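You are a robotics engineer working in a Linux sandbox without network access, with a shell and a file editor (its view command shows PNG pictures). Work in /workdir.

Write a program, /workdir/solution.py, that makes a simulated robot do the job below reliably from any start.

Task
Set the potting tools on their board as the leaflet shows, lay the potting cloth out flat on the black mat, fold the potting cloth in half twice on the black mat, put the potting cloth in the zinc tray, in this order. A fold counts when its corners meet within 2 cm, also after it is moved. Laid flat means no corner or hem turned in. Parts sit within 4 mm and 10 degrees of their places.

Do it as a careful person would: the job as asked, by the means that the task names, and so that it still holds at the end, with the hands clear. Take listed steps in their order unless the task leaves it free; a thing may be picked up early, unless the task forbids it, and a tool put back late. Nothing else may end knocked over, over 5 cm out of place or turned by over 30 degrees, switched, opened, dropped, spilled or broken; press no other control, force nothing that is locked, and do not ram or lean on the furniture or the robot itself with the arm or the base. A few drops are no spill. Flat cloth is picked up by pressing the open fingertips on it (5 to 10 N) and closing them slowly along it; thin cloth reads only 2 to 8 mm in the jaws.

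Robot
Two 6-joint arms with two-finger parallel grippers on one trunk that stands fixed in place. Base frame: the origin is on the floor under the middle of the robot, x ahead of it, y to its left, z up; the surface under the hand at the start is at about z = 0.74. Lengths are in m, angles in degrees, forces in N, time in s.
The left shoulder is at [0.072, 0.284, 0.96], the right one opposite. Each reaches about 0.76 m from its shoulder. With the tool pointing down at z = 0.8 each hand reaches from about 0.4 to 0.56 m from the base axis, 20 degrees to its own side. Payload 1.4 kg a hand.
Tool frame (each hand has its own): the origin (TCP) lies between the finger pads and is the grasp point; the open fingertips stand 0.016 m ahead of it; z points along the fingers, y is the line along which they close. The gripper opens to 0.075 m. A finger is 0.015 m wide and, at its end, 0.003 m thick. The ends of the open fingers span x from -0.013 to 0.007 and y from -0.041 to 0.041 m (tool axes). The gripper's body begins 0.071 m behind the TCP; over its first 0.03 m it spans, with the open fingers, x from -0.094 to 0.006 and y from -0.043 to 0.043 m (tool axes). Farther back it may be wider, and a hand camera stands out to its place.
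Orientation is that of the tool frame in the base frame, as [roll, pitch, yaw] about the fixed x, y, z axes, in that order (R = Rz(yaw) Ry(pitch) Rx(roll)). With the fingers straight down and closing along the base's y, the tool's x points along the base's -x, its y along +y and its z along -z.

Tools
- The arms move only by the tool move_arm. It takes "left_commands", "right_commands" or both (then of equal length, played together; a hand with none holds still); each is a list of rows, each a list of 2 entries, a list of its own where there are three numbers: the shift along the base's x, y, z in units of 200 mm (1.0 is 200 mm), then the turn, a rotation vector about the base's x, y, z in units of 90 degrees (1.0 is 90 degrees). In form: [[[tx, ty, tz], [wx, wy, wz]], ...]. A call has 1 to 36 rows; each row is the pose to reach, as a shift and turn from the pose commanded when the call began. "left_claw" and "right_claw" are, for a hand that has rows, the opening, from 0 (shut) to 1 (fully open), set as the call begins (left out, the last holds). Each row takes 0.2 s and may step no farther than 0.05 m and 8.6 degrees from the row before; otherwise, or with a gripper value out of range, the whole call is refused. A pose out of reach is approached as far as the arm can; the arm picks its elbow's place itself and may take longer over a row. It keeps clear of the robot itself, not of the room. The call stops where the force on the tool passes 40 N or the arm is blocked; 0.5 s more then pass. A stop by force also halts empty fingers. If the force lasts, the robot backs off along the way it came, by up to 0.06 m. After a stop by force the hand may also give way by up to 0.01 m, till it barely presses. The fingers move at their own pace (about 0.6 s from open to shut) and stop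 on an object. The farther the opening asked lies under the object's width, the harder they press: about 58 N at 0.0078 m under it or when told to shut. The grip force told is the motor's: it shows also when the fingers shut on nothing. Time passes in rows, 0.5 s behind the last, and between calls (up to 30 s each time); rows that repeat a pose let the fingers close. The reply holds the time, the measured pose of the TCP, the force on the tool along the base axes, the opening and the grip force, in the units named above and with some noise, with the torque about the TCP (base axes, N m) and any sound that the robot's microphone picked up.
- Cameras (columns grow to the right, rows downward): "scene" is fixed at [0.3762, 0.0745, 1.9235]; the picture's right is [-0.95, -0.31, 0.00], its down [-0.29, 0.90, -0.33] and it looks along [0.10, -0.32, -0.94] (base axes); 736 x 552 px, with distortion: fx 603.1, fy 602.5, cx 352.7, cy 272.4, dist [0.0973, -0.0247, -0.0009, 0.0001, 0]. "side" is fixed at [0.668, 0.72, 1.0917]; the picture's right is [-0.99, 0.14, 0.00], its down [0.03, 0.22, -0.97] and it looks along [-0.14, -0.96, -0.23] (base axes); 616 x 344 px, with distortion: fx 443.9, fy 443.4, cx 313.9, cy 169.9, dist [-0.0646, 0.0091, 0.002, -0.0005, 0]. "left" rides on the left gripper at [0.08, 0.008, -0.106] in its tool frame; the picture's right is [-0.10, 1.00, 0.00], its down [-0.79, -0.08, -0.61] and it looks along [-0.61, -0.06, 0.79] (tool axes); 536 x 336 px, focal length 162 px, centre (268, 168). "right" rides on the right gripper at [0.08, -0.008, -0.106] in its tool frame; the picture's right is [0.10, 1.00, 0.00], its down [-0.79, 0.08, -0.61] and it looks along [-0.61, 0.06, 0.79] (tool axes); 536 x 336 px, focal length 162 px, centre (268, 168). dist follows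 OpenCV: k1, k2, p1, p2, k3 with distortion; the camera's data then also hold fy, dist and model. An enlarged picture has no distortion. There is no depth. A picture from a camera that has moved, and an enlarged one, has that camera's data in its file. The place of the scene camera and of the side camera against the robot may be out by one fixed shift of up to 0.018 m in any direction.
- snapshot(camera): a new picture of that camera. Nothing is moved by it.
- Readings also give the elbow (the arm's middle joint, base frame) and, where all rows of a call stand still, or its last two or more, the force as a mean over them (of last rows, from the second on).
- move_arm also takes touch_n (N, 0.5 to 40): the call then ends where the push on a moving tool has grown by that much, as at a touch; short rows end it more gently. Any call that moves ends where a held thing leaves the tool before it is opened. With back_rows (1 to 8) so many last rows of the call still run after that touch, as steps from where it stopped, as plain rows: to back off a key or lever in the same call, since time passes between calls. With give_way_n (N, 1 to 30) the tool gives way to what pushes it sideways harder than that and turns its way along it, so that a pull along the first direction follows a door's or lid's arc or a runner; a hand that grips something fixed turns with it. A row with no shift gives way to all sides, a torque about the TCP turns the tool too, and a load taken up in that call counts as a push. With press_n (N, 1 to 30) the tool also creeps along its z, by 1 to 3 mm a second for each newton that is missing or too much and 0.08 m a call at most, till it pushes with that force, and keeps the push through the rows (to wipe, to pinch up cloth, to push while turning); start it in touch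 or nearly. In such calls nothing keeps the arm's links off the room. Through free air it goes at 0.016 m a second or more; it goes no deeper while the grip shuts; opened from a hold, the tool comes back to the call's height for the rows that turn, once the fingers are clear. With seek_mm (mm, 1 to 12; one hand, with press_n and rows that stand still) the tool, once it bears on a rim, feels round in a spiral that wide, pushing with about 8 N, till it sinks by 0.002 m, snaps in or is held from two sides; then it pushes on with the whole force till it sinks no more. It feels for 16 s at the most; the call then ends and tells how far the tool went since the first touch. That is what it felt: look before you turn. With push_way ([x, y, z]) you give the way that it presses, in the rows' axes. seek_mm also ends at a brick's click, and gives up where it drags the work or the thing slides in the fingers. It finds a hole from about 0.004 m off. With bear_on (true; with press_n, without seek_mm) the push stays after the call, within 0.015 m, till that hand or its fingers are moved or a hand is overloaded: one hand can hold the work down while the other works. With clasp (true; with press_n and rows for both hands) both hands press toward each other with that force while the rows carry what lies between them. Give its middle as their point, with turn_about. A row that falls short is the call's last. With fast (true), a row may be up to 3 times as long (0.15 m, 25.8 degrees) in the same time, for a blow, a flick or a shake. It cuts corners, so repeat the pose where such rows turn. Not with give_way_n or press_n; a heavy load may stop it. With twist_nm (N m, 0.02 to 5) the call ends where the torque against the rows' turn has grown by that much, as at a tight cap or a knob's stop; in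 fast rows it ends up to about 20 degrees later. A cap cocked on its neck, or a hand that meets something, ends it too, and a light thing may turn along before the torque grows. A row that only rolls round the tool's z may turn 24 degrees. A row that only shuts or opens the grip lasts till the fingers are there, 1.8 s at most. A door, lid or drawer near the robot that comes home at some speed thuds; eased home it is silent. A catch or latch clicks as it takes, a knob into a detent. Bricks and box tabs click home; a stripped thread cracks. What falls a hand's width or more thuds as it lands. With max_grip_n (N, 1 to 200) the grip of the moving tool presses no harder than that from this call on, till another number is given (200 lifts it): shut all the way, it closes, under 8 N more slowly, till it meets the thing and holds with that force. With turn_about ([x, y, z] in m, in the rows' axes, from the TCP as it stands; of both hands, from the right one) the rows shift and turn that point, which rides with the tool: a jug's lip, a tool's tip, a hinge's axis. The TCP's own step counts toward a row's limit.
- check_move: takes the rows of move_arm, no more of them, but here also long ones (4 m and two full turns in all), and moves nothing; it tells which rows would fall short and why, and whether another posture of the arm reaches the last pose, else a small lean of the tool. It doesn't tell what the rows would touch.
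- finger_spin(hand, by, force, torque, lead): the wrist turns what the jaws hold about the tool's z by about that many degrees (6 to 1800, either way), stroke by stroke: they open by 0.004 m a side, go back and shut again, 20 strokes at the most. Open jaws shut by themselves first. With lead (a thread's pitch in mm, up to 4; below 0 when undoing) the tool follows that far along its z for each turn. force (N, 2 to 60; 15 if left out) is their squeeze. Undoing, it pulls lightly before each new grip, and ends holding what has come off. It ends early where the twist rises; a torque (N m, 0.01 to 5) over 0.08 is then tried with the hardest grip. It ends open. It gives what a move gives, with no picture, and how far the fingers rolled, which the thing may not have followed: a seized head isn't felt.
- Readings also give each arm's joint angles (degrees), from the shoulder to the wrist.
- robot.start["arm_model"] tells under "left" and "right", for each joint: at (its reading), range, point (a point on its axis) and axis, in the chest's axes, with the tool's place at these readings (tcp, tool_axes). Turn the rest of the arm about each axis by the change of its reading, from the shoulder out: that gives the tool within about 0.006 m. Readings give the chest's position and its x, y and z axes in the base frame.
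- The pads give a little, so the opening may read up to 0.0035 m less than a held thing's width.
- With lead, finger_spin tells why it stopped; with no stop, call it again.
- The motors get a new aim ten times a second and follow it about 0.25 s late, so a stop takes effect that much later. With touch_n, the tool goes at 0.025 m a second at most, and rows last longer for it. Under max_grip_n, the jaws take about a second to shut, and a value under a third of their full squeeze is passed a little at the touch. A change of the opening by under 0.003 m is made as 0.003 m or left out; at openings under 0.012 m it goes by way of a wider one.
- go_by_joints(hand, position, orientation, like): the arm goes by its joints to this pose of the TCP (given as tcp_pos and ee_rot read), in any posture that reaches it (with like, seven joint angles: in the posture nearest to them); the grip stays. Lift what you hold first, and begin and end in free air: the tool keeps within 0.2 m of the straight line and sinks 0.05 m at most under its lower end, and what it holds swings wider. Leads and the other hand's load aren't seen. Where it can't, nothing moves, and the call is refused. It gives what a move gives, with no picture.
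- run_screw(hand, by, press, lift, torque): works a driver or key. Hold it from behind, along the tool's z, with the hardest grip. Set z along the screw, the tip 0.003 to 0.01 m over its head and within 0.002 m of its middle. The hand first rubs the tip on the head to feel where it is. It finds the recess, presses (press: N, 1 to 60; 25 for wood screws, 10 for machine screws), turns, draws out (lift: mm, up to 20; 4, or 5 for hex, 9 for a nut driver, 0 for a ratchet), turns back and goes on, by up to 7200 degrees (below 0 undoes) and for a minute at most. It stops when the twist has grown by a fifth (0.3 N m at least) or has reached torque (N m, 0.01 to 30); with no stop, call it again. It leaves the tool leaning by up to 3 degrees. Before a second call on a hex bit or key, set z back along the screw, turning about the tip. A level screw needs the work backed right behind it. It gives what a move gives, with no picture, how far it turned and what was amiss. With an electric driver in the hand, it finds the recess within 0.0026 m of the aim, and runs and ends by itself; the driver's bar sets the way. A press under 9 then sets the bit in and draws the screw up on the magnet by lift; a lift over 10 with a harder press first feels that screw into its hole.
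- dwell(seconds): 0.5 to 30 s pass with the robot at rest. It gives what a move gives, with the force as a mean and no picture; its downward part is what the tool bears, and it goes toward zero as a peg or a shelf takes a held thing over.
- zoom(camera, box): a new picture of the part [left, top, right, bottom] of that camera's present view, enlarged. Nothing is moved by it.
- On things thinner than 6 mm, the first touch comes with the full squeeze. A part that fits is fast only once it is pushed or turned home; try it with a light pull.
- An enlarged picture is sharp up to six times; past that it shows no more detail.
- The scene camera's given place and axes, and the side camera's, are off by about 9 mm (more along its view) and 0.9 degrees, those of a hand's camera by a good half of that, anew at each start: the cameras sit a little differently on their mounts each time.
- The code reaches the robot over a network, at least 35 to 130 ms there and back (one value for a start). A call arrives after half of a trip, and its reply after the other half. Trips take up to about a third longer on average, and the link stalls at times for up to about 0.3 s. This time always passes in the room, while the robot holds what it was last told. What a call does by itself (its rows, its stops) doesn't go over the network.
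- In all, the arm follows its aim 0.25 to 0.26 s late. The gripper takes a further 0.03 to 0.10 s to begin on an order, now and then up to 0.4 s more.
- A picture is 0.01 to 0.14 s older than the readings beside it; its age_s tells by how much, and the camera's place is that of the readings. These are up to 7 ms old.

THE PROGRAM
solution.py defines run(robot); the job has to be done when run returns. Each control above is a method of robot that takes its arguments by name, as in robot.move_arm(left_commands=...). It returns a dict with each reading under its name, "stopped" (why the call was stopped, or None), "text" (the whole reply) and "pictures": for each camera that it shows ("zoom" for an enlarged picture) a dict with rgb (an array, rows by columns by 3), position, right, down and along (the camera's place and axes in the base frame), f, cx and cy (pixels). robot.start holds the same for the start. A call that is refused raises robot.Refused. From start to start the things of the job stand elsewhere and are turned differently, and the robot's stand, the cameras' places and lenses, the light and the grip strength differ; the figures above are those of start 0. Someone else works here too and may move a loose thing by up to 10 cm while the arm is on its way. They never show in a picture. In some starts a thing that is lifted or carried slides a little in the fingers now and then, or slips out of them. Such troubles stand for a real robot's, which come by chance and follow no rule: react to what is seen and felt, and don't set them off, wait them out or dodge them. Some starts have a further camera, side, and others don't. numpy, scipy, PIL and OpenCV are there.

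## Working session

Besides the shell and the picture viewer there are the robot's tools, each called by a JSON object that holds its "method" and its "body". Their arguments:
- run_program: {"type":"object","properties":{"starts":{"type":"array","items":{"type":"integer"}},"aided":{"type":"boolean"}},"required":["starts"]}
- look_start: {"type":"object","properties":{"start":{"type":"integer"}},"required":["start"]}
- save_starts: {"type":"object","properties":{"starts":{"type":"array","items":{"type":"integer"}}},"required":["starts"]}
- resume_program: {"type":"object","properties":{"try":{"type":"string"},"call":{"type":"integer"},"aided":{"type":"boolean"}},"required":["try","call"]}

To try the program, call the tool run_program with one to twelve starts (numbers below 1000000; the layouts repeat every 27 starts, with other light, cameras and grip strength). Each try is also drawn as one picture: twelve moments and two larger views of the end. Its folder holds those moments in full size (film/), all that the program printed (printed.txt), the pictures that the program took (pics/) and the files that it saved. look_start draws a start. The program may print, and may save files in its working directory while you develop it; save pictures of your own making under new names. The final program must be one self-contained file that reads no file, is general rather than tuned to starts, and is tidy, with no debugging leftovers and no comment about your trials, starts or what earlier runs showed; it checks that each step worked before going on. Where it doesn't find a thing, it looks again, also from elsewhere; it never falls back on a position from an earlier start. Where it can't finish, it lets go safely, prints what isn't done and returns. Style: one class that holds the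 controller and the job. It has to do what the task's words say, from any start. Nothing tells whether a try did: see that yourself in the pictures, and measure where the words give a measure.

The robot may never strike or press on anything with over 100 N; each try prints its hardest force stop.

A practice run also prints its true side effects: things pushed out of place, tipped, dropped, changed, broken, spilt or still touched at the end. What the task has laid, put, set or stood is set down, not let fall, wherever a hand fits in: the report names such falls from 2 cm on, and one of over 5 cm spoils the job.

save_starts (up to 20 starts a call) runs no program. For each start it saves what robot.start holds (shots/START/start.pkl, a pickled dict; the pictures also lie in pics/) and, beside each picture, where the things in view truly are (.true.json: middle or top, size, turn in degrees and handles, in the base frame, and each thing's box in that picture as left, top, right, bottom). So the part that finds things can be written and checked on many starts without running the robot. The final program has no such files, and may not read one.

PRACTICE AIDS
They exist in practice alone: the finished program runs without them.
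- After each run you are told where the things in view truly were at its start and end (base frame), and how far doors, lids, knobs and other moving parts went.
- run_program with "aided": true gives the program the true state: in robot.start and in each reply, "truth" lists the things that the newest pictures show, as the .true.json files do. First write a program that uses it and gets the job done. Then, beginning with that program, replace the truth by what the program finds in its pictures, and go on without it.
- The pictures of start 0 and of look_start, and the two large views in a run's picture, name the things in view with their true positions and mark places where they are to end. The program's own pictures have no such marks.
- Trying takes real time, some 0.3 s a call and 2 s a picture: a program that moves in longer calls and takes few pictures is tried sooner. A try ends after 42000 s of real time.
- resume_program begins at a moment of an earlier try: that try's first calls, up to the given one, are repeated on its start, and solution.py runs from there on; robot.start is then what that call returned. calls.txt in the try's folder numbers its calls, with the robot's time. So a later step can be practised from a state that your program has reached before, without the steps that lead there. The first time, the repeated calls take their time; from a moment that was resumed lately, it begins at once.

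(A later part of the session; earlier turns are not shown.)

```bash
cd /workdir && cat src/r_job.py src/g_arms.py
```

```text
    # ------------------------------------------------------------ the job

    def take_bearings(self):
        """Finds mat, board and tray, with the arms farther back if they hide them, and measures the arms against them; tells whether it could."""
        for parking, least in zip(PARKINGS[[0, 2, 3, 2, 0]], (0.7, 0.55, 0.45, 0.3, 0.3)):
            self.parking = dict.fromkeys(HANDS, parking)
            self.park()
            if self.survey(least):
                self.parking = dict.fromkeys(HANDS, PARKED)
                self.park()
                self.calibrate()
                self.review()
                return True
        return False

    def fill_board(self):
        self.clear_board()
        return self.set_tools()

    def put_cloth_away(self):
        """Lays the cloth out, folds it twice and puts it in the tray; it begins anew where a step has not worked."""
        self.clear_tray()
        dev_stage(self, 'items')  # DEV
        for slip in (0.0115, 0.013, 0.014, 0.015, 0.016):
            closed = self.fold_once()
            creases = None if closed is None else self.fold_again(closed)
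            if creases is not None and self.stow_cloth(creases, slip):
                return True
        return False

    def leave_off(self):
        """Sets down what the hands hold, opens them and takes them clear."""
        self.put_down()
        for hand in HANDS:
            if self.reading[hand + "_grip_force"] > 3 and self.gap(hand) > 0.03:
                self.carry({hand: [lift_to(self.tip(hand), MAT_Z + 0.035)]}, free=False)
                self.let_go([hand], FULL_GAP)
        self.park()

    def attempt(self, step):
        """Takes a step and tells whether it worked; after a refused call or a picture that makes no sense it is begun anew."""
        for count in range(3):
            try:
                if count:
                    self.leave_off()
                return step()
            except (self.robot.Refused, ValueError, IndexError, cv2.error) as trouble:
                print("Interrupted:", trouble)
                log('INTERRUPTED', traceback.format_exc()[-900:])  # DEV
        return False

    def perform(self):
        """Takes the steps in their order until one fails; gives those that are not done."""
        steps = {"finding mat, board and tray": self.take_bearings, "setting the tools on their board": self.fill_board,
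                 "laying out and folding the cloth and putting it in the tray": self.put_cloth_away}
        undone = list(itertools.dropwhile(lambda name: self.attempt(steps[name]), steps))
        if self.homes and not self.attempt(self.return_furniture):
            undone.append("putting board and tray back in their places")
        self.attempt(self.leave_off)
        return undone


class PottingJob:
    """Drives the two arms through the whole job."""

    def __init__(self, robot):
        self.robot = robot
        self.reading = robot.start
        self.errors = {h: np.zeros(len(ERROR_SPREAD)) for h in HANDS}
        self.band = {h: np.tile(FRICTION_BAND, (2, 1)) for h in HANDS}
        self.aim = {h: self.motor_angles(h) for h in HANDS}
        self.sense = {h: np.zeros(6) for h in HANDS}
        self.aim_lost, self.parking = dict.fromkeys(HANDS, True), dict.fromkeys(HANDS, PARKED)
        self.gains = {name: colour_gain(p["rgb"]) for name, p in robot.start["pictures"].items()}
        self.scene, self.scene_pose = camera_of(robot.start["pictures"]["scene"]), None
        self.mat = self.board = self.tray = None
        self.poses, self.first_seen, self.rolls, self.decoys = {}, {}, {}, []
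        self.handled, self.delivered, self.seated, self.inspected = set(), set(), set(), set()
        self.ground, self.heap, self.homes, self.spreads = None, [], {}, iter(range(45))

    # ------------------------------------------------------------ moving

    def motor_angles(self, hand):
        return solve_arm(hand, read_pose(self.reading, hand))[0]

    def where(self, hand):
        return true_pose(hand, self.errors[hand], self.motor_angles(hand), self.sense[hand])

    def gap(self, hand):
        return self.reading[hand + "_finger_gap"]

    def angles_for(self, hand, T):
        """Motor angles that put the tool at these true poses, backlash aside, and their slack."""
        q, slack = solve_arm(hand, pose(p=-self.errors[hand][16:19]) @ T)
        q = q - joint_errors(self.errors[hand], q, 0.0)
        return q, np.minimum(slack + 0.07 * (slack > 0), np.minimum(q - JOINT_LOW, JOINT_HIGH - q).min(-1))

    def aims_along(self, hand, path):
        """Motor aims that lead each joint along a path through its friction band and backlash."""
        anchor, sense = self.motor_angles(hand), self.sense[hand].copy()
        play = self.errors[hand][6:12]
        lag = self.aim[hand] - anchor
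        anchor = anchor + play * sense
        aims, senses = [], []
        for q in path:
            moving = np.abs(q - anchor) > 0.0015
            way = np.sign(q - anchor)
            band = np.where(way > 0, *self.band[hand]) * friction_load(q)
            stuck = np.clip(lag * way, band, 1.6 * band) if len(path) == 1 else band
            lag, sense, anchor = np.where(moving, way * stuck, lag), np.where(moving, way, sense), np.where(moving, q, anchor)
            aims.append(np.clip(anchor - play * sense + lag, JOINT_LOW, JOINT_HIGH))
            senses.append(sense)
        return aims, senses

    def regain_aim(self, hand):
        """Aims the motors where they stand: a stop or a pressing move leaves their aim unknown."""
        self.aim[hand], self.aim_lost[hand] = self.motor_angles(hand), False
        try:
            self.reading = self.robot.go_by_joints(hand=hand, position=self.reading[hand + "_tcp_pos"], like=self.reading[hand + "_joint angles"],
                                                   orientation=self.reading[hand + "_ee_rot"])
        except self.robot.Refused:
            self.aim_lost[hand] = True

    def next_rows(self, goals, stretch):
        """Takes as many motor aims off the list as make one call; gives the rows and the last aims."""
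        last = {h: self.aim[h] for h in goals[0]}
        origins = {h: tool_pose(h, q) for h, q in last.items()}
        rows, before = {h: [] for h in last}, {h: np.zeros((2, 3)) for h in last}
        for _ in range(36):
            for parts in itertools.count(1):
                aims = {h: q + (goals[0][h] - q) / parts for h, q in last.items()}
                row = {h: pose_change(origins[h], tool_pose(h, q)) for h, q in aims.items()}
                if all((np.linalg.norm(row[h] - before[h], axis=1) <= stretch * ROW_LIMITS).all() for h in last):
                    break
            last, before = aims, row
            for h in last:
                rows[h].append((row[h] / ROW_UNITS[:, None]).tolist())
            if parts == 1:
                goals.pop(0)
            if not goals or max(norm(r[1]) for r in row.values()) > 2.4:
                break
        return rows, last

    def play(self, paths, claws=None, still=1, free=False, **options):
        """Runs joint paths of one or both hands together; returns why it was stopped, or None."""
        for h in paths:
            if self.aim_lost[h] and "press_n" not in options:
                self.regain_aim(h)
        plans = {h: self.aims_along(h, p) for h, p in paths.items()}
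        goals = [{h: plans[h][0][min(i, len(p) - 1)] for h, p in paths.items()} for i in range(max(map(len, paths.values())) + still)]
        start, stopped, short = {h: self.motor_angles(h) for h in paths}, None, False
        while goals and not stopped:
            rows, aims = self.next_rows(goals, 3 if options.get("fast") else 1)
            call = {h + "_commands": r for h, r in rows.items()}
            call.update({h + "_claw": float(np.clip(gap / FULL_GAP, 0, 1)) for h, gap in (claws or {}).items()})
            self.reading, claws = self.robot.move_arm(**call, **options), None
            self.aim.update(aims)
            short = short or "short by" in self.reading["text"]
            behind = max(np.abs(self.motor_angles(h) - aims[h]).max() for h in paths) > 0.09 or shortfall(self.reading) > 0.03
            stopped = self.reading["stopped"] or ("blocked" if short and behind else None)
        for h in paths:
            q, sense = self.motor_angles(h), plans[h][1][-1]
            self.aim_lost[h] = bool(stopped or short or "press_n" in options or self.aim_lost[h])
            moved = np.abs(q - start[h]) > 0.003
            self.sense[h] = np.where(moved, np.sign(q - start[h]) if stopped else sense, self.sense[h])
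            if free and still and not self.aim_lost[h]:
                self.learn_friction(h, [start[h], *paths[h]], sense)
        return stopped

    def learn_friction(self, hand, path, sense):
        """Follows how far each joint trails its aim, up and down, after it has moved slowly through free air."""
        q = self.motor_angles(hand)
        slow = ((q - path[0]) * sense > 0.006) & (np.abs(path[-1] - path[-2]) < 0.06)
        seen = np.clip((self.aim[hand] - q) * sense / friction_load(q), 0.2 * FRICTION_BAND, 2.2 * FRICTION_BAND)
        self.band[hand] += 0.25 * np.array([slow & (sense > 0), slow & (sense < 0)]) * (seen - self.band[hand])

    def line(self, hand, goal, step=0.04, start=None):
        """Joint path of a straight move, one entry for each 0.2 s."""
        start = self.where(hand) if start is None else start
        count = math.ceil(max(norm(goal[:3, 3] - start[:3, 3]) / step, norm(turn_of(inverse(start) @ goal)) / 0.13, 1e-9))
        return list(self.angles_for(hand, np.array([blend(start, goal, (i + 1) / count) for i in range(count)]))[0])

    def swing(self, hand, goal, start=None):
        """Joint path with all joints turning evenly to these motor angles."""
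        start = self.motor_angles(hand) if start is None else start
        poses = [tool_pose(hand, start + (goal - start) * s) for s in np.linspace(0, 1, 9)]
        steps = [inverse(A) @ B for A, B in zip(poses, poses[1:])]
        count = math.ceil(8 * max(max(norm(S[:3, 3]) / 0.045, norm(turn_of(S)) / 0.136) for S in steps) + 1e-9)
        return [start + (goal - start) * (i + 1) / count for i in range(count)]

    def settle(self, hand, goal, within=0.0012, tries=4):
        """Nudges the tool until it rests at a pose, its height less strictly; gives how far off it stays."""
        for _ in range(tries):
            shift, twist = pose_change(self.where(hand), goal)
            if (norm(shift * [1, 1, 0.4]) < within and norm(twist) < 0.02) or self.play({hand: [self.angles_for(hand, goal)[0]]}):
                break
        return norm(pose_change(self.where(hand), goal)[0])

    # ------------------------------------------------------------ looking

    def picture(self, name, box=None):
        """A developed picture with the camera at its best known pose and the robot blanked out."""
        if box is None:
            cam = camera_of(self.robot.snapshot(camera=name)["pictures"][name])
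            if self.gains.get(name) is None:
                self.gains[name] = colour_gain(cam.rgb)
        else:
            cam = camera_of(self.robot.zoom(camera=name, box=[int(round(b)) for b in box])["pictures"]["zoom"])
        if name in HANDS:
            cam.angles, cam.sense = solve_arm(name, cam.T @ inverse(MOUNT[name]))[0], self.sense[name].copy()
            cam.T = true_pose(name, self.errors[name], cam.angles, cam.sense) @ true_mount(name, self.errors[name])
        elif self.scene_pose is not None:
            cam.T = self.scene_pose
        gain = self.gains[name]
        return cover(develop(cam, np.ones(3) if gain is None else gain), self.robot_mask(cam, name))

    def pixels_of(self, name, points):
        """Where points would show in a camera's whole picture, and that picture's size."""
        if name in HANDS:
            return project(NS(T=self.where(name) @ true_mount(name, self.errors[name]), **HAND_LENS), points), 2 * HAND_LENS["c"] + 1
        return project(moved_camera(self.scene, self.scene_pose), points), np.array(self.scene.rgb.shape[1::-1])

    def zoom_on(self, name, points):
        """An enlarged picture that holds these points."""
        pixels, size = self.pixels_of(name, np.reshape(points, (-1, 3)))
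        return self.picture(name, [*np.clip(pixels.min(0), 0, size - 30), *np.clip(pixels.max(0), 30, size)])

    def lookouts(self):
        """Takes each hand in turn to places high over the table and yields it there, for a look from elsewhere."""
        for hand in HANDS:
            for q in self.calibration_poses(hand, 3):
                self.play({hand: self.way_to(hand, q)}, still=3, free=True)
                yield hand
            self.park()

    def robot_mask(self, cam, name):
        mask = np.zeros(cam.rgb.shape[:2], np.uint8)
        paint_hull(mask, cam, box_corners(*PLATFORM))
        for hand in HANDS:
            T = cam.T @ inverse(true_mount(hand, self.errors[hand])) if hand == name else self.where(hand)
            for block in hand_blocks(self.gap(hand)):
                paint_hull(mask, cam, apply(T, block))
            if hand != name:
                joints = np.vstack([SHOULDER[hand] - 0.08 * UP, arm_joints(hand, self.motor_angles(hand))])
                for a, b in zip(joints, joints[1:]):
                    paint_hull(mask, cam, np.vstack([box_corners(a, 0.035), box_corners(b, 0.035)]))
        return cv2.dilate(mask, np.ones((5, 5), np.uint8))

    def survey(self, least):
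        """Finds mat, board and tray in the scene camera and fits that camera's pose to them; tells whether this share of their edges showed."""
        cam = self.picture("scene")
        mat, board = find_mat(cam)[0], find_board(cam)[0]
        if mat is None or board is None:
            return False

        def views(v):
            c, b = moved_camera(cam, nudged(cam.T, v)), slid(board, v[9:])
            return [(c, slid(mat, v[6:9]), MAT_EDGES, None), (c, b, lambda: board_edges(c, b), None)]

        fit = fit_outlines(views, [0.015] * 3 + [0.012] * 3 + [0.02, 0.02, 0.05] * 2, (8, 5, 3, 2))
        log('survey %.2f' % fit.share)  # DEV
        if fit.share > least:
            self.scene_pose, self.mat, self.board = nudged(cam.T, fit.v), slid(mat, fit.v[6:9]), slid(board, fit.v[9:])
            self.tray = find_tray(moved_camera(cam, self.scene_pose))[0]
        return self.tray is not None

    def sight_landmarks(self, hand, cam, reaches):
        """Fits the pose of a hand's camera to the mat and the board."""
        T = true_pose(hand, self.errors[hand], cam.angles, cam.sense) @ true_mount(hand, self.errors[hand])

        def views(v):
            c = moved_camera(cam, nudged(T, v))
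            return [(c, self.mat, MAT_EDGES, None), (c, self.board, lambda: board_edges(c, self.board), None)]

        fit = fit_outlines(views, np.repeat([0.06, 0.02], 3), reaches)
        return NS(hand=hand, angles=cam.angles, sense=cam.sense, covariance=fit.covariance, from_mat=inverse(self.mat) @ nudged(T, fit.v))

    def calibration_poses(self, hand, count):
        """Well spread postures, high over the table, from which the hand camera sees the mat's edges."""
        rng = np.random.default_rng(0)
        rim = apply(self.mat, MAT_EDGES[0].points[::6])
        options = []
        for _ in range(1500):
            p = np.r_[self.mat[:2, 3] + rng.uniform(-0.42, 0.42, 2), rng.uniform(0.94, 1.02)]
            out = heading(p - SHOULDER[hand])
            T = pose(hand_axes(out + rng.uniform(-1.6, 1.6), rng.uniform(0, 0.7), out + rng.uniform(-1.2, 1.2)), p)
            q, slack = solve_arm(hand, T)
            if slack < 0.1 or p[0] < 0.27 or SIDE[hand] * p[1] < -0.2 or abs(out) > 1.3 or not self.clear_of_leaflet(p, 0.14):
                continue
            v = apply(inverse(T @ MOUNT[hand]), rim)
            n = v[:, :2] / np.maximum(v[:, 2:], 1e-3)
            seen = (np.abs(n[:, 0]) < 1.6) & (np.abs(n[:, 1]) < 1.0) & ((n[:, 1] < -0.1) | (np.abs(n[:, 0]) > 0.8))
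            options.append((seen.mean(), q))
        options = np.array([q for _, q in sorted(options, key=lambda o: -o[0])[:max(3 * count, len(options) // 2)]])
        chosen, scale = [options[0]], np.array([1.5, 1.5, 1.0, 1.0, 1.5, 0.6])
        while len(chosen) < count:
            chosen.append(options[np.min([np.linalg.norm((options - c) * scale, axis=1) for c in chosen], 0).argmax()])
        route = [min(chosen, key=lambda q: q[0])]
        while len(route) < count:
            route.append(min((q for q in chosen if not any(q is r for r in route)), key=lambda q: np.abs(q - route[-1]).max()))
        return route

    def clear_of_leaflet(self, p, margin):
        return True if self.board is None else (apply(inverse(self.table_frame()), p)[0] < 0.27 - margin + 0.05)

    def table_frame(self):
        """The mat's pose turned so that its x points from the robot toward the back of the table."""
        across = unit(self.board[:2, 3] - self.tray[:2, 3])
        yaw = heading(self.mat[:, 0])
        yaw += round(wrap(heading(across) - math.pi / 2 - yaw) / (math.pi / 2)) * math.pi / 2
        return flat_pose(*self.mat[:3, 3], yaw)

    def fit_arms(self, sightings, tips):
        """Fits both arms' errors and the place of the surveyed table to the hand cameras' poses and fingertip pixels."""
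        size = len(ERROR_SPREAD)
        spread = np.r_[ERROR_SPREAD, ERROR_SPREAD, 0.025, 0.025, 0.02]
        noise = np.diag([0.004 ** 2] * 3 + [0.001 ** 2] * 3)
        whiten = [np.linalg.inv(np.linalg.cholesky(s.covariance + noise)) for s in sightings]

        def misses(w):
            errors, mat = dict(zip(HANDS, (w * spread)[:-3].reshape(2, size))), slid(self.mat, (w * spread)[-3:])
            mounts = {h: true_mount(h, errors[h]) for h in HANDS}
            out = [(project(NS(T=mounts[h], **HAND_LENS), TIP_CORNERS) - tips[h]).ravel() / 0.3 for h in HANDS]
            for s, W in zip(sightings, whiten):
                model = true_pose(s.hand, errors[s.hand], s.angles, s.sense) @ mounts[s.hand]
                out.append(W @ pose_change(mat @ s.from_mat, model)[::-1].ravel())
            return np.concatenate([w] + [miss / (1 + miss @ miss / 40) ** 0.35 for miss in out])

        start = np.r_[self.errors["left"], self.errors["right"], 0, 0, 0] / spread
        result = optimize.least_squares(misses, start, method="lm", xtol=1e-4, ftol=1e-4)
        v = result.x * spread
        move = slid(self.mat, v[-3:]) @ inverse(self.mat)
        self.errors = dict(zip(HANDS, v[:-3].reshape(2, size)))
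        self.scene_pose, self.mat, self.board, self.tray = (move @ T for T in (self.scene_pose, self.mat, self.board, self.tray))
        self.tip_miss = result.fun[len(spread):len(spread) + 8] * 0.3  # DEV
        return np.linalg.norm(result.fun[len(spread) + 8:].reshape(-1, 6), axis=1)

    def calibrate(self):
        """Each hand looks at the table from several postures; that gives its arm's errors and the scene camera's."""
        views = {hand: [] for hand in HANDS}
        for hand in HANDS:
            for q in self.calibration_poses(hand, 9):
                self.play({hand: self.swing(hand, q)}, still=4, free=True)
                views[hand].append(self.picture(hand))
            self.park([hand])
            self.gains[hand] = np.median([g for g in (colour_gain(cam.rgb) for cam in views[hand]) if g is not None] or [np.ones(3)], 0)
            for cam in views[hand]:
                cover(develop(cam, self.gains[hand]), cam.covered)
        tips = {hand: fingertip_pixels(hand, views[hand]) for hand in HANDS}
        for reaches in ((30, 20, 12, 7, 4, 2), (8, 4, 2)):
            sightings = [self.sight_landmarks(hand, cam, reaches) for hand in HANDS for cam in views[hand]]
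            misses = self.fit_arms(sightings, tips)
        log('calib %.1f' % misses.max())  # DEV
```

```bash
cd /workdir && sed -n 215,320p src/p_cloth.py; grep -n "LANDING\|^WAD\|ONE_LAYER =\|TWO_LAYERS =\|TOW_GAP =" src/*.py
```

```text
            if cost < 50 and self.passable(plans):
                log('   lay', 'way %.0f' % np.degrees(heading(option.way)), 'cost %.2f %.1f' % (option.cost, cost), 'drag', drag, 'len %.2f' % length, list(option.ends.values()))  # DEV
                self.follow(plans, 0.03, free=False)
                return option
            if cost < 50: log('   impassable')  # DEV
        return None

    # ------------------------------------------------------------ spreading the cloth

    def reach_for(self, hand, spots, fetching):
        """How hard it is for a hand to pinch each spot, and where: one that is too far off has to be stroked nearer first, at that cost."""
        count, ground = len(spots.hem), self.ground_costs()
        efforts = [self.pinch_options(hand, spots.points[k], heading(spots.along[k]), PINCH_GAP)[1].min() for k in np.arange(1, count + 1, 3) % count]
        efforts, handy = np.repeat(efforts, 3)[:count], ground.origin + 0.01 * np.argwhere((ground.room > 0.05) & (ground.cost < 2))
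        handy = np.vstack([handy[np.linalg.norm(handy - SHOULDER[hand][:2], axis=1) < EASY_REACH], SHOULDER[hand][:2]])
        excess, nearest = cKDTree(handy).query(spots.points)
        away = np.min([np.linalg.norm(spots.points - SHOULDER[h][:2], axis=1) for h in HANDS], 0)
        fetched = (efforts >= 50) & (excess > 0.01) & (excess < 0.16) & (away < 0.67)
        return np.where(fetched, fetching + 40 * excess, efforts), np.where(fetched[:, None], handy[nearest], spots.points)

    def choose_grips(self, view, trailing, rng, noise, fetching, both):
        """The two spots of the outline that are most worth holding, by their hands in the order to take them; or else one spot."""
        def grip(hand, k, T):
            return NS(spot=spots.points[k], point=places[hand][k], along=spots.along[k], hem=spots.hem[k], pose=T)

        spots, worth, places = edge_spots(view), {}, {}
        liking = ndimage.gaussian_filter1d(rng.normal(0, 5 * noise, len(spots.hem)), 7, mode="wrap")
        liking += np.clip(3 * (spots.points - view.middle) @ trailing, -0.25, 0.1)
        for hand in HANDS:
            efforts, places[hand] = self.reach_for(hand, spots, fetching)
            worth[hand] = spots.worth + liking - 0.15 * efforts
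        span = places["left"][:, None] - places["right"]
        score = (worth["left"][:, None] + worth["right"] + hold_worth(spots)
                 + np.interp(span[..., 1] / (np.linalg.norm(span, axis=2) + 1e-9), [-0.5, -0.3, 1.0], [-50, -0.6, 0]))
        best, near = NS(score=-1.5, grips=None), np.linalg.norm(spots.points[:, None] - spots.points, axis=2) < 0.025
        for _ in range(25 * both):
            i, k = np.unravel_index(score.argmax(), score.shape)
            if score[i, k] < best.score:
                break
            pair = {"left": i, "right": k}
            poses, cost = self.pinch_pair({h: places[h][pair[h]] for h in HANDS}, {h: heading(spots.along[pair[h]]) for h in HANDS}, PINCH_GAP, 0.2)
            approaches = {h: np.array([shifted(poses[h], max(SIDE[h] * z, 0) * UP) for z in (-0.14, -0.07, 0, 0.07, 0.14)]) for h in HANDS}
            cramped = crowding(self.arms_apart(approaches, PINCH_GAP))
            barred = {"right": cramped[:2].max(), "left": cramped[3:].max()}
            rating = score[i, k] - 0.3 * cramped[2] - 0.02 * min(barred.values()) - 0.005 * max(barred.values())
            if cost < 50 and rating > best.score:
                best = NS(score=rating, grips={h: grip(h, pair[h], poses[h])
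                                               for h in sorted(HANDS, key=lambda h: -spots.hem[pair[h]] - 0.1 * barred[h])})
                best.text = 'score %.2f worth %.1f %.1f hold %.1f len %.3f dir %d cost %.1f fetch %s' % (score[i, k], spots.worth[i], spots.worth[k], hold_worth(spots)[i, k], norm(spots.points[i] - spots.points[k]), np.degrees(heading(span[i, k])), cost, [int(1e3 * norm(g.point - g.spot)) for g in best.grips.values()])  # DEV
            score[np.ix_(near[i], near[k])] = -math.inf
        if best.grips:
            log('   pair', best.text)  # DEV
            return best.grips
        hand = max(HANDS, key=lambda h: worth[h].max())
        k = worth[hand].argmax()
        poses, costs = self.pinch_options(hand, places[hand][k], heading(spots.along[k]), PINCH_GAP)
        return {hand: grip(hand, k, poses[costs.argmin()])} if costs.min() < 50 else None

    def grip_anew(self, hand, grip, camera, berth):
        """The grip at about the same place as a camera shows the cloth now, so much farther from the other arm if it is near; or None."""
        view = self.look_at_cloth(camera, grip.point, 0.13)
        if view is None:
            return None
        spots = edge_spots(view)
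        off = np.linalg.norm(spots.points - grip.point, axis=1)
        k = np.argmax(spots.worth - (off / 0.03) ** 2 + spots.along @ grip.along)
        T, cost = self.pinch_options(hand, spots.points[k], heading(spots.along[k]), PINCH_GAP)
        apart = self.arms_apart({hand: T, OTHER[hand]: self.where(OTHER[hand])[None]}, PINCH_GAP)
        cost += 3 * (3 - (T[:, :3, :3] * grip.pose[:3, :3]).sum((1, 2))) + crowding(apart) + np.minimum(crowding(apart - berth), 20)
        log('   moved', hand, camera, np.round((spots.points[k] - grip.point) * 1e3), 'hem %.1f worth %.1f cost %.1f' % (spots.hem[k], spots.worth[k], cost.min()))  # DEV
        if off[k] > 0.045 or spots.worth[k] < -1.5 or cost.min() >= 50:
            return None
        return NS(spot=grip.spot, point=spots.points[k], along=spots.along[k], hem=spots.hem[k], pose=T[cost.argmin()])

    def take_edge(self, hand, grip):
        """Looks at a spot of the edge once more and pinches it; gives the grip that holds, or None."""
        for attempt in range(3):
            seen = self.grip_anew(hand, grip, "scene", 0.015 * attempt)
            if seen is None and not self.travel(hand, shifted(grip.pose, 0.1 * UP), PINCH_GAP):
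                seen = self.grip_anew(hand, grip, hand, 0.015 * attempt)
            if seen is None:
                break
            grip, gap = seen, PINCH_GAP + 0.005 * attempt
            T = shifted(grip.pose, lift_to(0.006 * attempt * across(grip.along), 0.0))
            if self.travel(hand, shifted(T, 0.07 * UP), gap, still=0):
                break
            dev_pinch(self, hand, T)  # DEV
            if self.pinch({hand: T}, gap) and (self.gap(hand) < WAD or attempt == 2):
                return grip
            self.let_go([hand], PINCH_GAP)
        return None

    def lay_from_one_hand(self, hand, grip):
        """Draws the cloth over the mat with the one hand that holds it."""
        grip.inward = heading(self.mat[:2, 3] - self.tip(hand)[:2])
        self.carry({hand: [np.r_[(self.tip(hand)[:2] + self.mat[:2, 3]) / 2, max(self.tip(hand)[2], MAT_Z + 0.25)]]})
        return self.lay_down(self.lay_options([hand], 0.0, [(0.0, 0.03), (0.34, 0.14)], 0.07), 0.36, {hand: grip})

    def lay_from_both_hands(self, view, held, overturn):
        """Lifts the cloth, draws it taut and lays it down; if it can with the side that lay up still up, or else turned over as asked."""
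        span, middle = held["left"].spot - held["right"].spot, (held["left"].spot + held["right"].spot) / 2
        body = (view.middle - middle) @ across(unit(span)) * (-1 if overturn else 1)
        width = norm(self.tip("left") - self.tip("right"))
        first = self.lay_options(HANDS, 0.3, [(-0.045, 0.17), (0.33, HALF_SIDE)], 0.07)[0]
        line = first.ends["left"] - first.ends["right"]
        over = (first.ends["left"] + first.ends["right"]) / 2 - 0.18 * first.way
src/e_cloth_vision.py:21:LANDING = ((-0.09, 0.12, 0.02, 0.45), (-0.01, 0.07, 0.02, 0.45), (0.014, 0.05, 0.02, 0.45), (0.012, 0.03, 0.02, 0.45),
src/p_cloth.py:206:            steps = [(-length - drag - 0.015, length + 0.035, 0, 0), (-length - drag + 0.125, length - 0.04, 0, 0), *LANDING]
```

```bash
cd /workdir && ./cl.sh runs/088_start108 170 | head -120
```

```text
CHECKPOINT items call 538 clock 839.2
ROUND 000_round share 0.21 {'right': '1.0', 'left': '0.2'} open 0.21 tshort [332, 257, 228, 138] z [8, 1, 1, 37] t 839 n 540
   pinch right lean 16 0.0038 
   moved left left [ 6. -1.] hem 0.0 worth 0.5 cost 127.7
   lay way 84 cost 0.06 10.5 drag 0.07 len 0.36 
ROUND 001_round share 0.23 {'left': '1.0', 'right': '0.9'} open 0.28 tshort [209, 240, 232, 97] z [11, 1, 1, -86] t 899 n 567
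   lay way 34 cost 0.31 19.6 drag 0.0 len 0.36 
ROUND 002_round share 0.49 {'left': '1.0', 'right': '1.0'} open 0.49 tshort [184, 65, 282, 36] z [1, 0, 15, 1] t 969 n 606
   lay way 14 cost 0.30 4.6 drag 0.0 len 0.32 
SMOOTH 003_smooth share 0.707 flaw 137 astray 234 [27, 2, 18, 1] [6, 10, 7, 11] [78, -8, 137, 12] [90, 55] open 0.71 tshort [218, 22, 162, 38] z [5, 1, -1, 2] t 1038
   [short] 650 ached as far as the arm can: row 3 (row 3: the arm would meet the robot's body; short by 0.005 m and 0.0 degrees) right joints allow a turn about the tool'
   [short] 651 ached as far as the arm can: row 1 (row 1: the arm would meet the robot's body; short by 0.003 m and 0.0 degrees) right joints allow a turn about the tool'
   stroke right [-129.  -40.    0.] 0 
SMOOTH 004_smooth share 0.726 flaw 140 astray 144 [34, 4, 11, 0] [6, 4, 3, 16] [51, -8, 140, 11] [95, 38] open 0.73 tshort [220, 37, 132, 26] z [5, 2, 2, 2] t 1069
   stroke right [89. 49.  0.] 0 
SMOOTH 005_smooth share 0.750 flaw 139 astray 222 [2, 1, 1, 1] [5, 8, 1, 0] [57, -14, 139, 11] [86, 45] open 0.76 tshort [220, 13, 86, 30] z [6, 1, 3, 2] t 1090
   [short] 677 ached as far as the arm can: row 2 (row 2: the arm would meet the robot's body; short by 0.005 m and 0.0 degrees) right joints allow a turn about the tool'
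   stroke right [-95. -36.   0.] 0 
SMOOTH 006_smooth share 0.739 flaw 135 astray 134 [2, 7, 12, 0] [1, 4, 3, 3] [48, -9, 135, 9] [91, 35] open 0.76 tshort [220, 9, 86, 30] z [-5, 1, 3, 2] t 1114
ROUND 007_round share 0.74 {'left': '1.0', 'right': '1.0'} open 0.76 tshort [220, 9, 86, 30] z [-5, 1, 3, 2] t 1114 n 683
   lay way -176 cost 0.27 9.8 drag 0.07 len 0.32 
SMOOTH 008_smooth share 0.728 flaw 129 astray 215 [19, 2, 3, 0] [11, 23, 7, 3] [46, 13, 129, 2] [58, 73] open 0.74 tshort [233, 50, 61, 18] z [1, -1, 4, 1] t 1181
   stroke right [135.  -6.   0.] 0 
SMOOTH 009_smooth share 0.798 flaw 95 astray 198 [18, 21, 2, 3] [11, 13, 7, 18] [27, 5, 95, 7] [47, 47] open 0.81 tshort [165, 25, 4, 29] z [1, 1, -1, 1] t 1203
   [short] 739 ached as far as the arm can: row 1 (row 1: the arm would meet the robot's body; short by 0.002 m and 0.0 degrees) right joints allow a turn about the tool'
   stroke right [-118.  -21.    0.] 0 
SMOOTH 010_smooth share 0.851 flaw 78 astray 169 [18, 1, 1, 0] [9, 2, 3, 12] [25, 10, 78, 6] [45, 38] open 0.85 tshort [135, 26, 10, 14] z [1, -1, 9, 1] t 1226
ROUND 011_round share 0.85 {'left': '1.0', 'right': '1.0'} open 0.85 tshort [135, 26, 10, 14] z [1, -1, 9, 1] t 1226 n 745
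   lay way 14 cost 0.28 8.9 drag 0.0 len 0.32 
SMOOTH 012_smooth share 0.671 flaw 121 astray 237 [8, 15, 0, 3] [4, 10, 8, 8] [117, 10, 121, 6] [92, 73] open 0.68 tshort [195, 16, 202, 14] z [1, 5, -1, -1] t 1294
   stroke right [-124.  -53.    0.] 0 
SMOOTH 013_smooth share 0.806 flaw 72 astray 165 [15, 7, 4, 22] [5, 4, 2, 13] [72, 12, 58, 3] [60, 39] open 0.82 tshort [139, 20, 122, 11] z [1, 3, -1, 1] t 1317
   stroke right [69. 17.  0.] 0 
SMOOTH 014_smooth share 0.785 flaw 85 astray 157 [12, 1, 33, 3] [5, 26, 4, 8] [85, 10, 57, 8] [51, 58] open 0.80 tshort [162, 19, 150, 19] z [1, 3, -1, 1] t 1338
   stroke right [-99. -23.   0.] 0 
SMOOTH 015_smooth share 0.815 flaw 79 astray 202 [18, 6, 4, 2] [7, 4, 2, 6] [65, 8, 79, 7] [55, 52] open 0.83 tshort [138, 22, 118, 7] z [1, 1, -1, 1] t 1356
   stroke right [-98. -13.   0.] 0 
SMOOTH 016_smooth share 0.652 flaw 138 astray 283 [40, 6, 3, 0] [20, 2, 3, 24] [89, 7, 138, 20] [91, 79] open 0.71 tshort [173, 20, 181, 9] z [1, 16, 1, 1] t 1379
ROUND 017_round share 0.65 {'left': '1.0', 'right': '1.0'} open 0.71 tshort [173, 20, 181, 9] z [1, 16, 1, 1] t 1379 n 834
   lay way 14 cost 0.28 9.4 drag 0.0 len 0.33 
SMOOTH 018_smooth share 0.618 flaw 168 astray 216 [2, 1, 0, 3] [7, 7, 12, 0] [168, 21, 120, -3] [94, 103] open 0.63 tshort [181, 9, 249, 5] z [1, 7, -1, -1] t 1440
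   stroke right [-129.  -40.    0.] 0 
SMOOTH 019_smooth share 0.806 flaw 84 astray 145 [19, 6, 3, 3] [5, 4, 2, 11] [52, 14, 84, 6] [47, 60] open 0.81 tshort [161, 22, 131, 8] z [2, 11, -1, 1] t 1461
ROUND 020_round share 0.81 {'left': '1.0', 'right': '1.0'} open 0.81 tshort [161, 22, 131, 8] z [2, 11, -1, 1] t 1461 n 880
   lay way -176 cost 0.27 9.1 drag 0.07 len 0.32 
SMOOTH 021_smooth share 0.675 flaw 121 astray 285 [7, 8, 4, 4] [3, 3, 2, 4] [114, -4, 121, 13] [86, 73] open 0.68 tshort [231, 29, 188, -1] z [1, 0, 1, 1] t 1527
   stroke right [135.   7.   0.] 0 
SMOOTH 022_smooth share 0.803 flaw 80 astray 210 [7, 1, 34, 3] [3, 21, 4, 2] [80, 8, 52, 8] [43, 58] open 0.81 tshort [142, 26, 123, 13] z [2, 1, -1, 1] t 1549
   stroke right [-128.  -36.    0.] 0 
SMOOTH 023_smooth share 0.757 flaw 93 astray 316 [20, 3, 5, 0] [10, 3, 2, 7] [93, 5, 75, 8] [73, 49] open 0.78 tshort [144, 36, 149, 7] z [2, 10, 1, 1] t 1568
   stroke right [135.  -8.   0.] 0 
SMOOTH 024_smooth share 0.803 flaw 77 astray 264 [8, 1, 35, 3] [6, 25, 6, 3] [77, 6, 55, 3] [45, 52] open 0.81 tshort [162, 24, 126, 24] z [1, 1, -1, 1] t 1591
   stroke right [-123.   42.    0.] 0 
SMOOTH 025_smooth share 0.776 flaw 79 astray 249 [13, 3, 6, 0] [3, 3, 2, 2] [79, 9, 76, 8] [63, 53] open 0.78 tshort [159, 34, 137, 8] z [1, 9, 1, 1] t 1609
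ROUND 026_round share 0.78 {'left': '1.0', 'right': '1.0'} open 0.78 tshort [159, 34, 137, 8] z [1, 9, 1, 1] t 1609 n 967
   lay way -176 cost 0.38 9.6 drag 0.07 len 0.33 
SMOOTH 027_smooth share 0.622 flaw 148 astray 309 [10, 6, 6, 8] [3, 3, 2, 4] [148, -2, 125, 12] [105, 77] open 0.63 tshort [246, 17, 265, 1] z [5, 9, 1, 1] t 1673
   stroke right [135.   0.   0.] 0 
SMOOTH 028_smooth share 0.777 flaw 102 astray 237 [2, 2, 31, 5] [5, 21, 6, 4] [102, 5, 55, 1] [60, 51] open 0.78 tshort [157, 13, 187, 21] z [1, 2, 1, 1] t 1693
   stroke right [-129.  -40.    0.] 0 
SMOOTH 029_smooth share 0.693 flaw 102 astray 327 [34, 5, 6, 0] [9, 3, 3, 22] [102, 5, 96, 28] [95, 62] open 0.72 tshort [139, 20, 218, 7] z [3, 14, 1, 1] t 1717
   stroke right [131.  32.   0.] 0 
SMOOTH 030_smooth share 0.813 flaw 82 astray 237 [3, 2, 36, 4] [2, 25, 6, 0] [82, 6, 46, 3] [43, 51] open 0.82 tshort [143, 9, 151, 16] z [1, 6, -1, 1] t 1738
   stroke right [-130.  -37.    0.] 0 
ROUND 031_round share 0.68 {'left': '1.0', 'right': '0.9'} open 0.71 tshort [140, 20, 191, 8] z [3, 20, 1, 1] t 1760 n 1052
   lay way 14 cost 0.29 9.0 drag 0.0 len 0.33 
ROUND 032_round share 0.58 {'left': '1.0', 'right': '1.0'} open 0.59 tshort [211, 8, 219, 12] z [1, 7, -1, -1] t 1826 n 1088
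   pinch left lean 20 0.0019 
   pinch right lean 0 0.0 
   lay way -176 cost 0.28 10.2 drag 0.07 len 0.33 
SMOOTH 033_smooth share 0.751 flaw 103 astray 286 [1, 7, 4, 8] [8, 3, 3, 6] [103, -2, 80, 8] [77, 48] open 0.76 tshort [163, 11, 181, 1] z [1, 1, 1, 1] t 1908
   stroke right [128.   1.   0.] 0 
SMOOTH 034_smooth share 0.800 flaw 85 astray 233 [1, 2, 3, 3] [4, 0, 7, 0] [85, 3, 83, 7] [65, 54] open 0.81 tshort [161, 12, 154, 18] z [1, 5, -1, 1] t 1929
   [short] 1154 ached as far as the arm can: row 2 (row 2: the arm would meet the robot's body; short by 0.002 m and 0.0 degrees) right joints allow a turn about the tool
   stroke right [-135.   -0.    0.] 0 
SMOOTH 035_smooth share 0.768 flaw 81 astray 297 [26, 6, 3, 0] [12, 2, 3, 18] [81, 2, 68, 15] [69, 45] open 0.78 tshort [138, 20, 164, 6] z [1, 13, 1, 1] t 1947
   stroke right [134.  -4.   0.] 0 
SMOOTH 036_smooth share 0.810 flaw 86 astray 238 [1, 1, 3, 3] [5, 0, 7, 0] [86, 3, 83, 6] [65, 53] open 0.82 tshort [158, 10, 152, 19] z [1, 5, -1, 1] t 1970
   stroke right [-135.    2.    0.] 0 
SMOOTH 037_smooth share 0.764 flaw 76 astray 303 [36, 7, 3, 0] [14, 3, 3, 27] [76, 2, 72, 19] [69, 46] open 0.77 tshort [139, 22, 176, 6] z [1, 11, 1, 1] t 1988
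ROUND 038_round share 0.76 {'left': '1.0', 'right': '1.0'} open 0.77 tshort [139, 22, 176, 6] z [1, 11, 1, 1] t 1988 n 1185
   lay way 14 cost 0.27 7.5 drag 0.0 len 0.32 
SMOOTH 039_smooth share 0.650 flaw 148 astray 236 [2, 10, 0, 3] [3, 6, 4, 0] [123, 7, 148, -3] [96, 79] open 0.66 tshort [220, 4, 218, 8] z [1, 4, -1, -1] t 2055
   stroke right [-133.  -25.    0.] 0 
SMOOTH 040_smooth share 0.823 flaw 73 astray 146 [3, 6, 2, 3] [7, 2, 5, 0] [73, 10, 72, -3] [56, 47] open 0.83 tshort [131, 11, 129, 7] z [1, 6, -1, 1] t 2078
ROUND 041_round share 0.82 {'left': '1.0', 'right': '1.0'} open 0.83 tshort [131, 11, 129, 7] z [1, 6, -1, 1] t 2078 n 1233
   lay way -166 cost 0.27 9.1 drag 0.07 len 0.32 
SMOOTH 042_smooth share 0.686 flaw 120 astray 216 [5, 7, 2, 23] [6, 2, 2, 6] [110, 1, 120, 4] [78, 75] open 0.70 tshort [224, 10, 206, 1] z [1, 10, 1, 1] t 2142
   stroke right [131.  33.   0.] 0 
SMOOTH 043_smooth share 0.798 flaw 93 astray 157 [5, 4, 27, 3] [7, 21, 4, 0] [93, 1, 58, -2] [44, 57] open 0.81 tshort [155, 12, 163, 19] z [1, 5, -1, 2] t 2165
   stroke right [-99. -23.   0.] 0 
SMOOTH 044_smooth share 0.841 flaw 69 astray 207 [4, 6, 3, 5] [6, 4, 6, 0] [69, 6, 63, -10] [45, 41] open 0.85 tshort [124, 7, 122, 6] z [1, 6, -1, 1] t 2183
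ROUND 045_round share 0.84 {'left': '1.0', 'right': '1.0'} open 0.85 tshort [124, 7, 122, 6] z [1, 6, -1, 1] t 2183 n 1293
   lay way -176 cost 0.28 9.4 drag 0.07 len 0.33 
SMOOTH 046_smooth share 0.666 flaw 120 astray 291 [20, 7, 3, 9] [2, 4, 1, 16] [120, -3, 114, 12] [90, 69] open 0.67 tshort [219, 17, 235, 0] z [1, 1, 1, 1] t 2250
   stroke right [135.   3.   0.] 0 
SMOOTH 047_smooth share 0.814 flaw 64 astray 212 [2, 21, 25, 3] [2, 17, 5, 0] [61, 5, 64, 6] [52, 41] open 0.83 tshort [163, 5, 141, 23] z [1, 4, -1, 1] t 2272
   stroke right [-112.  -27.    0.] 0 
SMOOTH 048_smooth share 0.765 flaw 76 astray 295 [32, 5, 4, 0] [14, 2, 2, 23] [76, 0, 69, 20] [69, 44] open 0.78 tshort [139, 15, 164, 5] z [3, 12, 1, 1] t 2291
   stroke right [129.  -2.   0.] 0 
SMOOTH 049_smooth share 0.818 flaw 84 astray 236 [1, 2, 4, 2] [5, 0, 2, 0] [84, 1, 83, 5] [63, 52] open 0.83 tshort [153, 5, 148, 20] z [1, 5, -1, 1] t 2312
   stroke right [-135.    1.    0.] 0 
SMOOTH 050_smooth share 0.753 flaw 75 astray 314 [41, 5, 3, 0] [17, 2, 3, 29] [73, 0, 75, 25] [70, 49] open 0.76 tshort [157, 26, 175, 6] z [1, 10, 1, 1] t 2331
ROUND 051_round share 0.75 {'left': '1.0', 'right': '1.0'} open 0.76 tshort [157, 26, 175, 6] z [1, 10, 1, 1] t 2331 n 1379
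CRASH ^^^^
TimeoutError
UNDONE None
END ['[ 3.5 -0.5 -0.8] -2 tilt 0', '[ 3.2 -0.  -0.8] -1 tilt 0', '[ 1.5 -0.3 -0.8] -0 tilt 0', '[ 0.6 -1.2 -0.3] -1 tilt 0', '[ 1.  -1.2 -0.8] -0 tilt 0', '[ 2.5 -0.2 -0.
```

```bash
cd /workdir && ls -d runs/0[78]*_start* | awk -F_start '{m=$2%27; if(m==0||m==6||m==8) print $0}' | tr '\n' ' '; python sm.py $(ls -d runs/0[78]*_start* | awk -F_start '{m=$2%27; if(m==0||m==6||m==8) print $0}') 2>&1 | cut -c1-260; sed -n 1,30p src/e_cloth_vision.py
```

```text
runs/078_start54 runs/085_start60 runs/086_start62 runs/086_start87 runs/087_start114 runs/087_start62 runs/087_start81 runs/088_start108 8_start54 <items 988> R0:.21 R1:.20 R2:.36 R3:.52 R4:.65 R5:.76 S9[s63>s24] R15:.98 S7[s56>s34] R24:.96 R25:.79 S14[s40>s24] R40:1.01 R41:.79 S10[s48>m299] R52:1.02 S13[s73>m53] R66:.96 R67:.74 R68:.69 R69:.59 R70:.47 R71:.32
5_start60 
6_start62 
6_start87 
_start114 <items 783> R0:.19 R2:.31 R3:.48 S1[s147>s147] R5:.67 R7:.54 R8:.31 R9:.42 R10:.45 R11:.55 R12:.28 R13:.30 R14:.26 R15:.27 S2[s151>s147] R18:.64
7_start62 <items 803> R0:.19 R1:.43 R2:.55 R3:.48 S9[s64>m4] R13:1.00 S7[s130>m40] R21:.99 R22:.82 R23:.68 R24:.54
7_start81 
_start108 <items 839> R0:.21 R1:.23 R2:.49 S4[s137>s135] R7:.74 S3[s129>s78] R11:.85 S5[s121>s138] R17:.65 S2[s168>s84] R20:.81 S5[s121>s79] R26:.78 S4[s148>s82] R31:.68 R32:.58 S5[s103>s76] R38:.76 S2[s148>s73] R41:.82 S3[s120>s69] R45:.84 S5[s120>s75] R51:.7


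# ---------------------------------------------------------------- seeing the cloth

CLOTH_SIDE = 0.376
STRIPE_PERIOD, STRIPE_WIDTH = 0.0463, 0.003
STRIPE_INSETS = np.arange(-0.006, 0.0101, 0.002)
PLAN_STEP, SPOT_STEP = 0.001, 0.006
PINCH_GAP, FOLD_GAP, STROKE_GAP, HEM_INSET = 0.045, 0.05, 0.02, 0.014
OPEN_INSET, RIDGE_INSET, RIDGE_GAP = 0.022, 0.082, 0.036
FLAT_FLAW = 0.007
# What a pinch is worth at so much from a corner. It leaves a lasting crease, which curls a corner that is too near.
CORNER_WORTH = ((0.03, 0.044, 0.052, 0.072, 0.085, 0.11), (-2.0, 0.0, 0.9, 1.0, 0.3, 0.0))
HALF_SIDE, RIDGE, EASY_REACH = CLOTH_SIDE / 2, 0.024, 0.52
TOW_HEIGHT, TOW_GAP, PINCH_FORCE, WIDE_GAP = 0.035, 0.03, 7, 0.06
LEAFLET_FOOT, TABLE_END = (0.252, 0.11), 0.645
# What the jaws read at the least on a ridge of one layer of cloth and of two; more than the last is a crumpled wad.
ONE_LAYER, TWO_LAYERS, WAD = 0.001, 0.00285, 0.009
# How the fingertips land outspread cloth: how far from their last place and how high they are, how far each hand pulls outward, and
# how far the fingers are tilted ahead. Only when the cloth is taut does the hem in front of the hands come to lie forward.
LANDING = ((-0.09, 0.12, 0.02, 0.45), (-0.01, 0.07, 0.02, 0.45), (0.014, 0.05, 0.02, 0.45), (0.012, 0.03, 0.02, 0.45),
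           (0.0, 0.005, 0.02, 0.45), (0.0, 0.005, 0.0, 0.45))
# How the fingertips lay down cloth that hangs from a crease: how far from their last place and how high they are, how far the fingers
# are tilted toward the trailing cloth, and how the crease slants. Four layers fan out as they hang; a long, slanted drag gathers them.
FIRST_FOLD = ((0.24, 0.202, 0, 0), (0.22, 0.182, 0, 0), (0.14, 0.152, 0, 0), (0.105, 0.131, 0, 0), (0.065, 0.096, 0, 0),
              (0.02, 0.037, 0.8, 0), (0.0, 0.0095, 0.8, 0))
SECOND_FOLD = ((0.325, 0.208, 0.95, 0.24), (0.32, 0.188, 0.95, 0.24), (0.12, 0.141, 0.95, 0.24), (0.07, 0.094, 0.95, 0.17),
               (0.02, 0.035, 0.73, 0), (0.0, 0.01, 0.73, 0))
```

```bash
cd /workdir && python sm.py runs/088_* | cut -c1-300; cat vv.py
```

```text
_start108 <items 839> R0:.21 R1:.23 R2:.49 S4[s137>s135] R7:.74 S3[s129>s78] R11:.85 S5[s121>s138] R17:.65 S2[s168>s84] R20:.81 S5[s121>s79] R26:.78 S4[s148>s82] R31:.68 R32:.58 S5[s103>s76] R38:.76 S2[s148>s73] R41:.82 S3[s120>s69] R45:.84 S5[s120>s75] R51:.75
_start109 
_start110 <items 873> R0:.18 R1:.37 R2:.56 R3:.58 R4:.64 S4[s80>s4] <flat 1276> <fold1 1323> <strip 1407> <fold2 1477>
_start111 <items 715> R0:.19 R1:.58 R2:.65 S5[s64>m3] <flat 994> <fold1 1042> <strip 1149> <fold2 1213>
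_start112 <items 819> R0:.19 R1:.24 R2:.48 S9[s53>m4] <flat 1169> <fold1 1220> <strip 1455> <strip 1782> <strip 1980> R57:.44 R58:.48 R59:.27 R60:.52
_start113 <items 848> R0:.20 R1:.58 R2:.65 S3[s41>m5] <flat 1113> <fold1 1162> <strip 1246> <fold2 1320>
_start115 <items 1409> R0:.19 R1:.65 R2:.60 S8[s65>n6] <flat 1772> <fold1 1820> <strip 1902> <fold2 1971>
_start117 <items 813> R0:.19 R1:.31 R2:.26 R3:.45 R4:.76 S6[s119>m4] <flat 1311> <fold1 1357> <strip 1437> <strip 1570> <fold2 1632>
_start118 <items 649> R0:.19 R1:.32 R2:.44 R3:.45 R4:.51 R5:.46 R6:.39 R7:.68 R8:.54 R9:.52 R10:.41 R11:.41 R12:.51 R13:.48 R14:.30 R15:.47 R16:.31 R17:.28 R18:.59 S6[s81>d7] <flat 1927> <fold1 1975> <strip 2048> <fold2 2120>
_start119 <items 1218> R0:.18 S1[s56>s56] R2:.89 S1[s57>s57] R4:.91 S3[s74>m4] <flat 1468> <fold1 1519> <strip 1632> <fold2 1698>
_start120 <items 840> R0:.18 R1:.39 R2:.62 S4[s58>s4] <flat 1124> <fold1 1168> <strip 1253> <fold2 1315> R59:.23 R60:.23 R61:.23 R62:.23 R63:.23 R64:.23 R65:.23 R66:.23
_start122 <items 1120> R0:.19 R1:.23 R2:.21 R3:.27 R4:.57 S1[s56>s56] R6:.82 S8[s134>n24] R15:.97 R16:.73 S5[s76>s6] <flat 1929> <fold1 1978> <strip 2104> <fold2 2170>
# montage of new-format v_ files: vv.py cols size files...
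exec(open('dev.py').read())
import sys,pickle
from PIL import Image
def vload(f):
    d=pickle.load(open(f,'rb'));rgb=cv2.imdecode(d['rgb'],1);n=rgb.shape[0]
    unk=np.unpackbits(d['unk'])[:n*n].reshape(n,n)>0
    V=cloth_view(d['origin'],d['tones'].astype(np.float32),unk,d['origin']+n*PLAN_STEP/2)
    if V is None: V=NS(origin=d['origin'],share=0)
    V.rgb=rgb;V.d=d;V.tones=d['tones'].astype(np.float32);V.off=d['mat'][:2,3]-np.array(d['tmat']['top'][:2]) if d['tmat'] else np.zeros(2)
    V.C=np.array(d['truth']['own_corners']) if d['truth'] else None
    return V
if __name__=='__main__':
    cols,size=int(sys.argv[1]),int(sys.argv[2]);fs=sys.argv[3:];W=Image.new('RGB',(cols*size,-(-len(fs)//cols)*size))
    for i,f in enumerate(fs):
        V=vload(f);im=np.clip(V.rgb*(200/np.percentile(V.rgb,98)),0,255).astype(np.uint8)[::-1];k=size/im.shape[0];im=cv2.resize(im,(size,size),interpolation=cv2.INTER_AREA if k<1 else cv2.INTER_CUBIC)
        if V.C is not None:
            for n,p in enumerate(V.C):
                q=(p[:2]+V.off-V.origin)/PLAN_STEP*k;q=(int(q[0]),int(size-q[1]));cv2.circle(im,q,2,[(255,0,0),(0,255,0),(0,160,255),(255,0,255)][n],-1)
        for p in V.d.get('marks',[]):
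            q=(p[:2]-V.origin)/PLAN_STEP*k;cv2.circle(im,(int(q[0]),int(size-q[1])),6,(255,255,255),1)
        cv2.putText(im,f.split('/')[-2][4:]+' '+f.split('/')[-1][2:-4],(4,14),0,.45,(255,255,0));W.paste(Image.fromarray(im),(i%cols*size,i//cols*size))
    W.save('tmp/m.png')
```

```bash
cd /workdir && python vv.py 5 300 $(for k in 002 003 007 008 011 012 013 017 018 020 021 026 027 031 033; do ls runs/088_start108/v_${k}_*; done)
```

```text
(no output)
```

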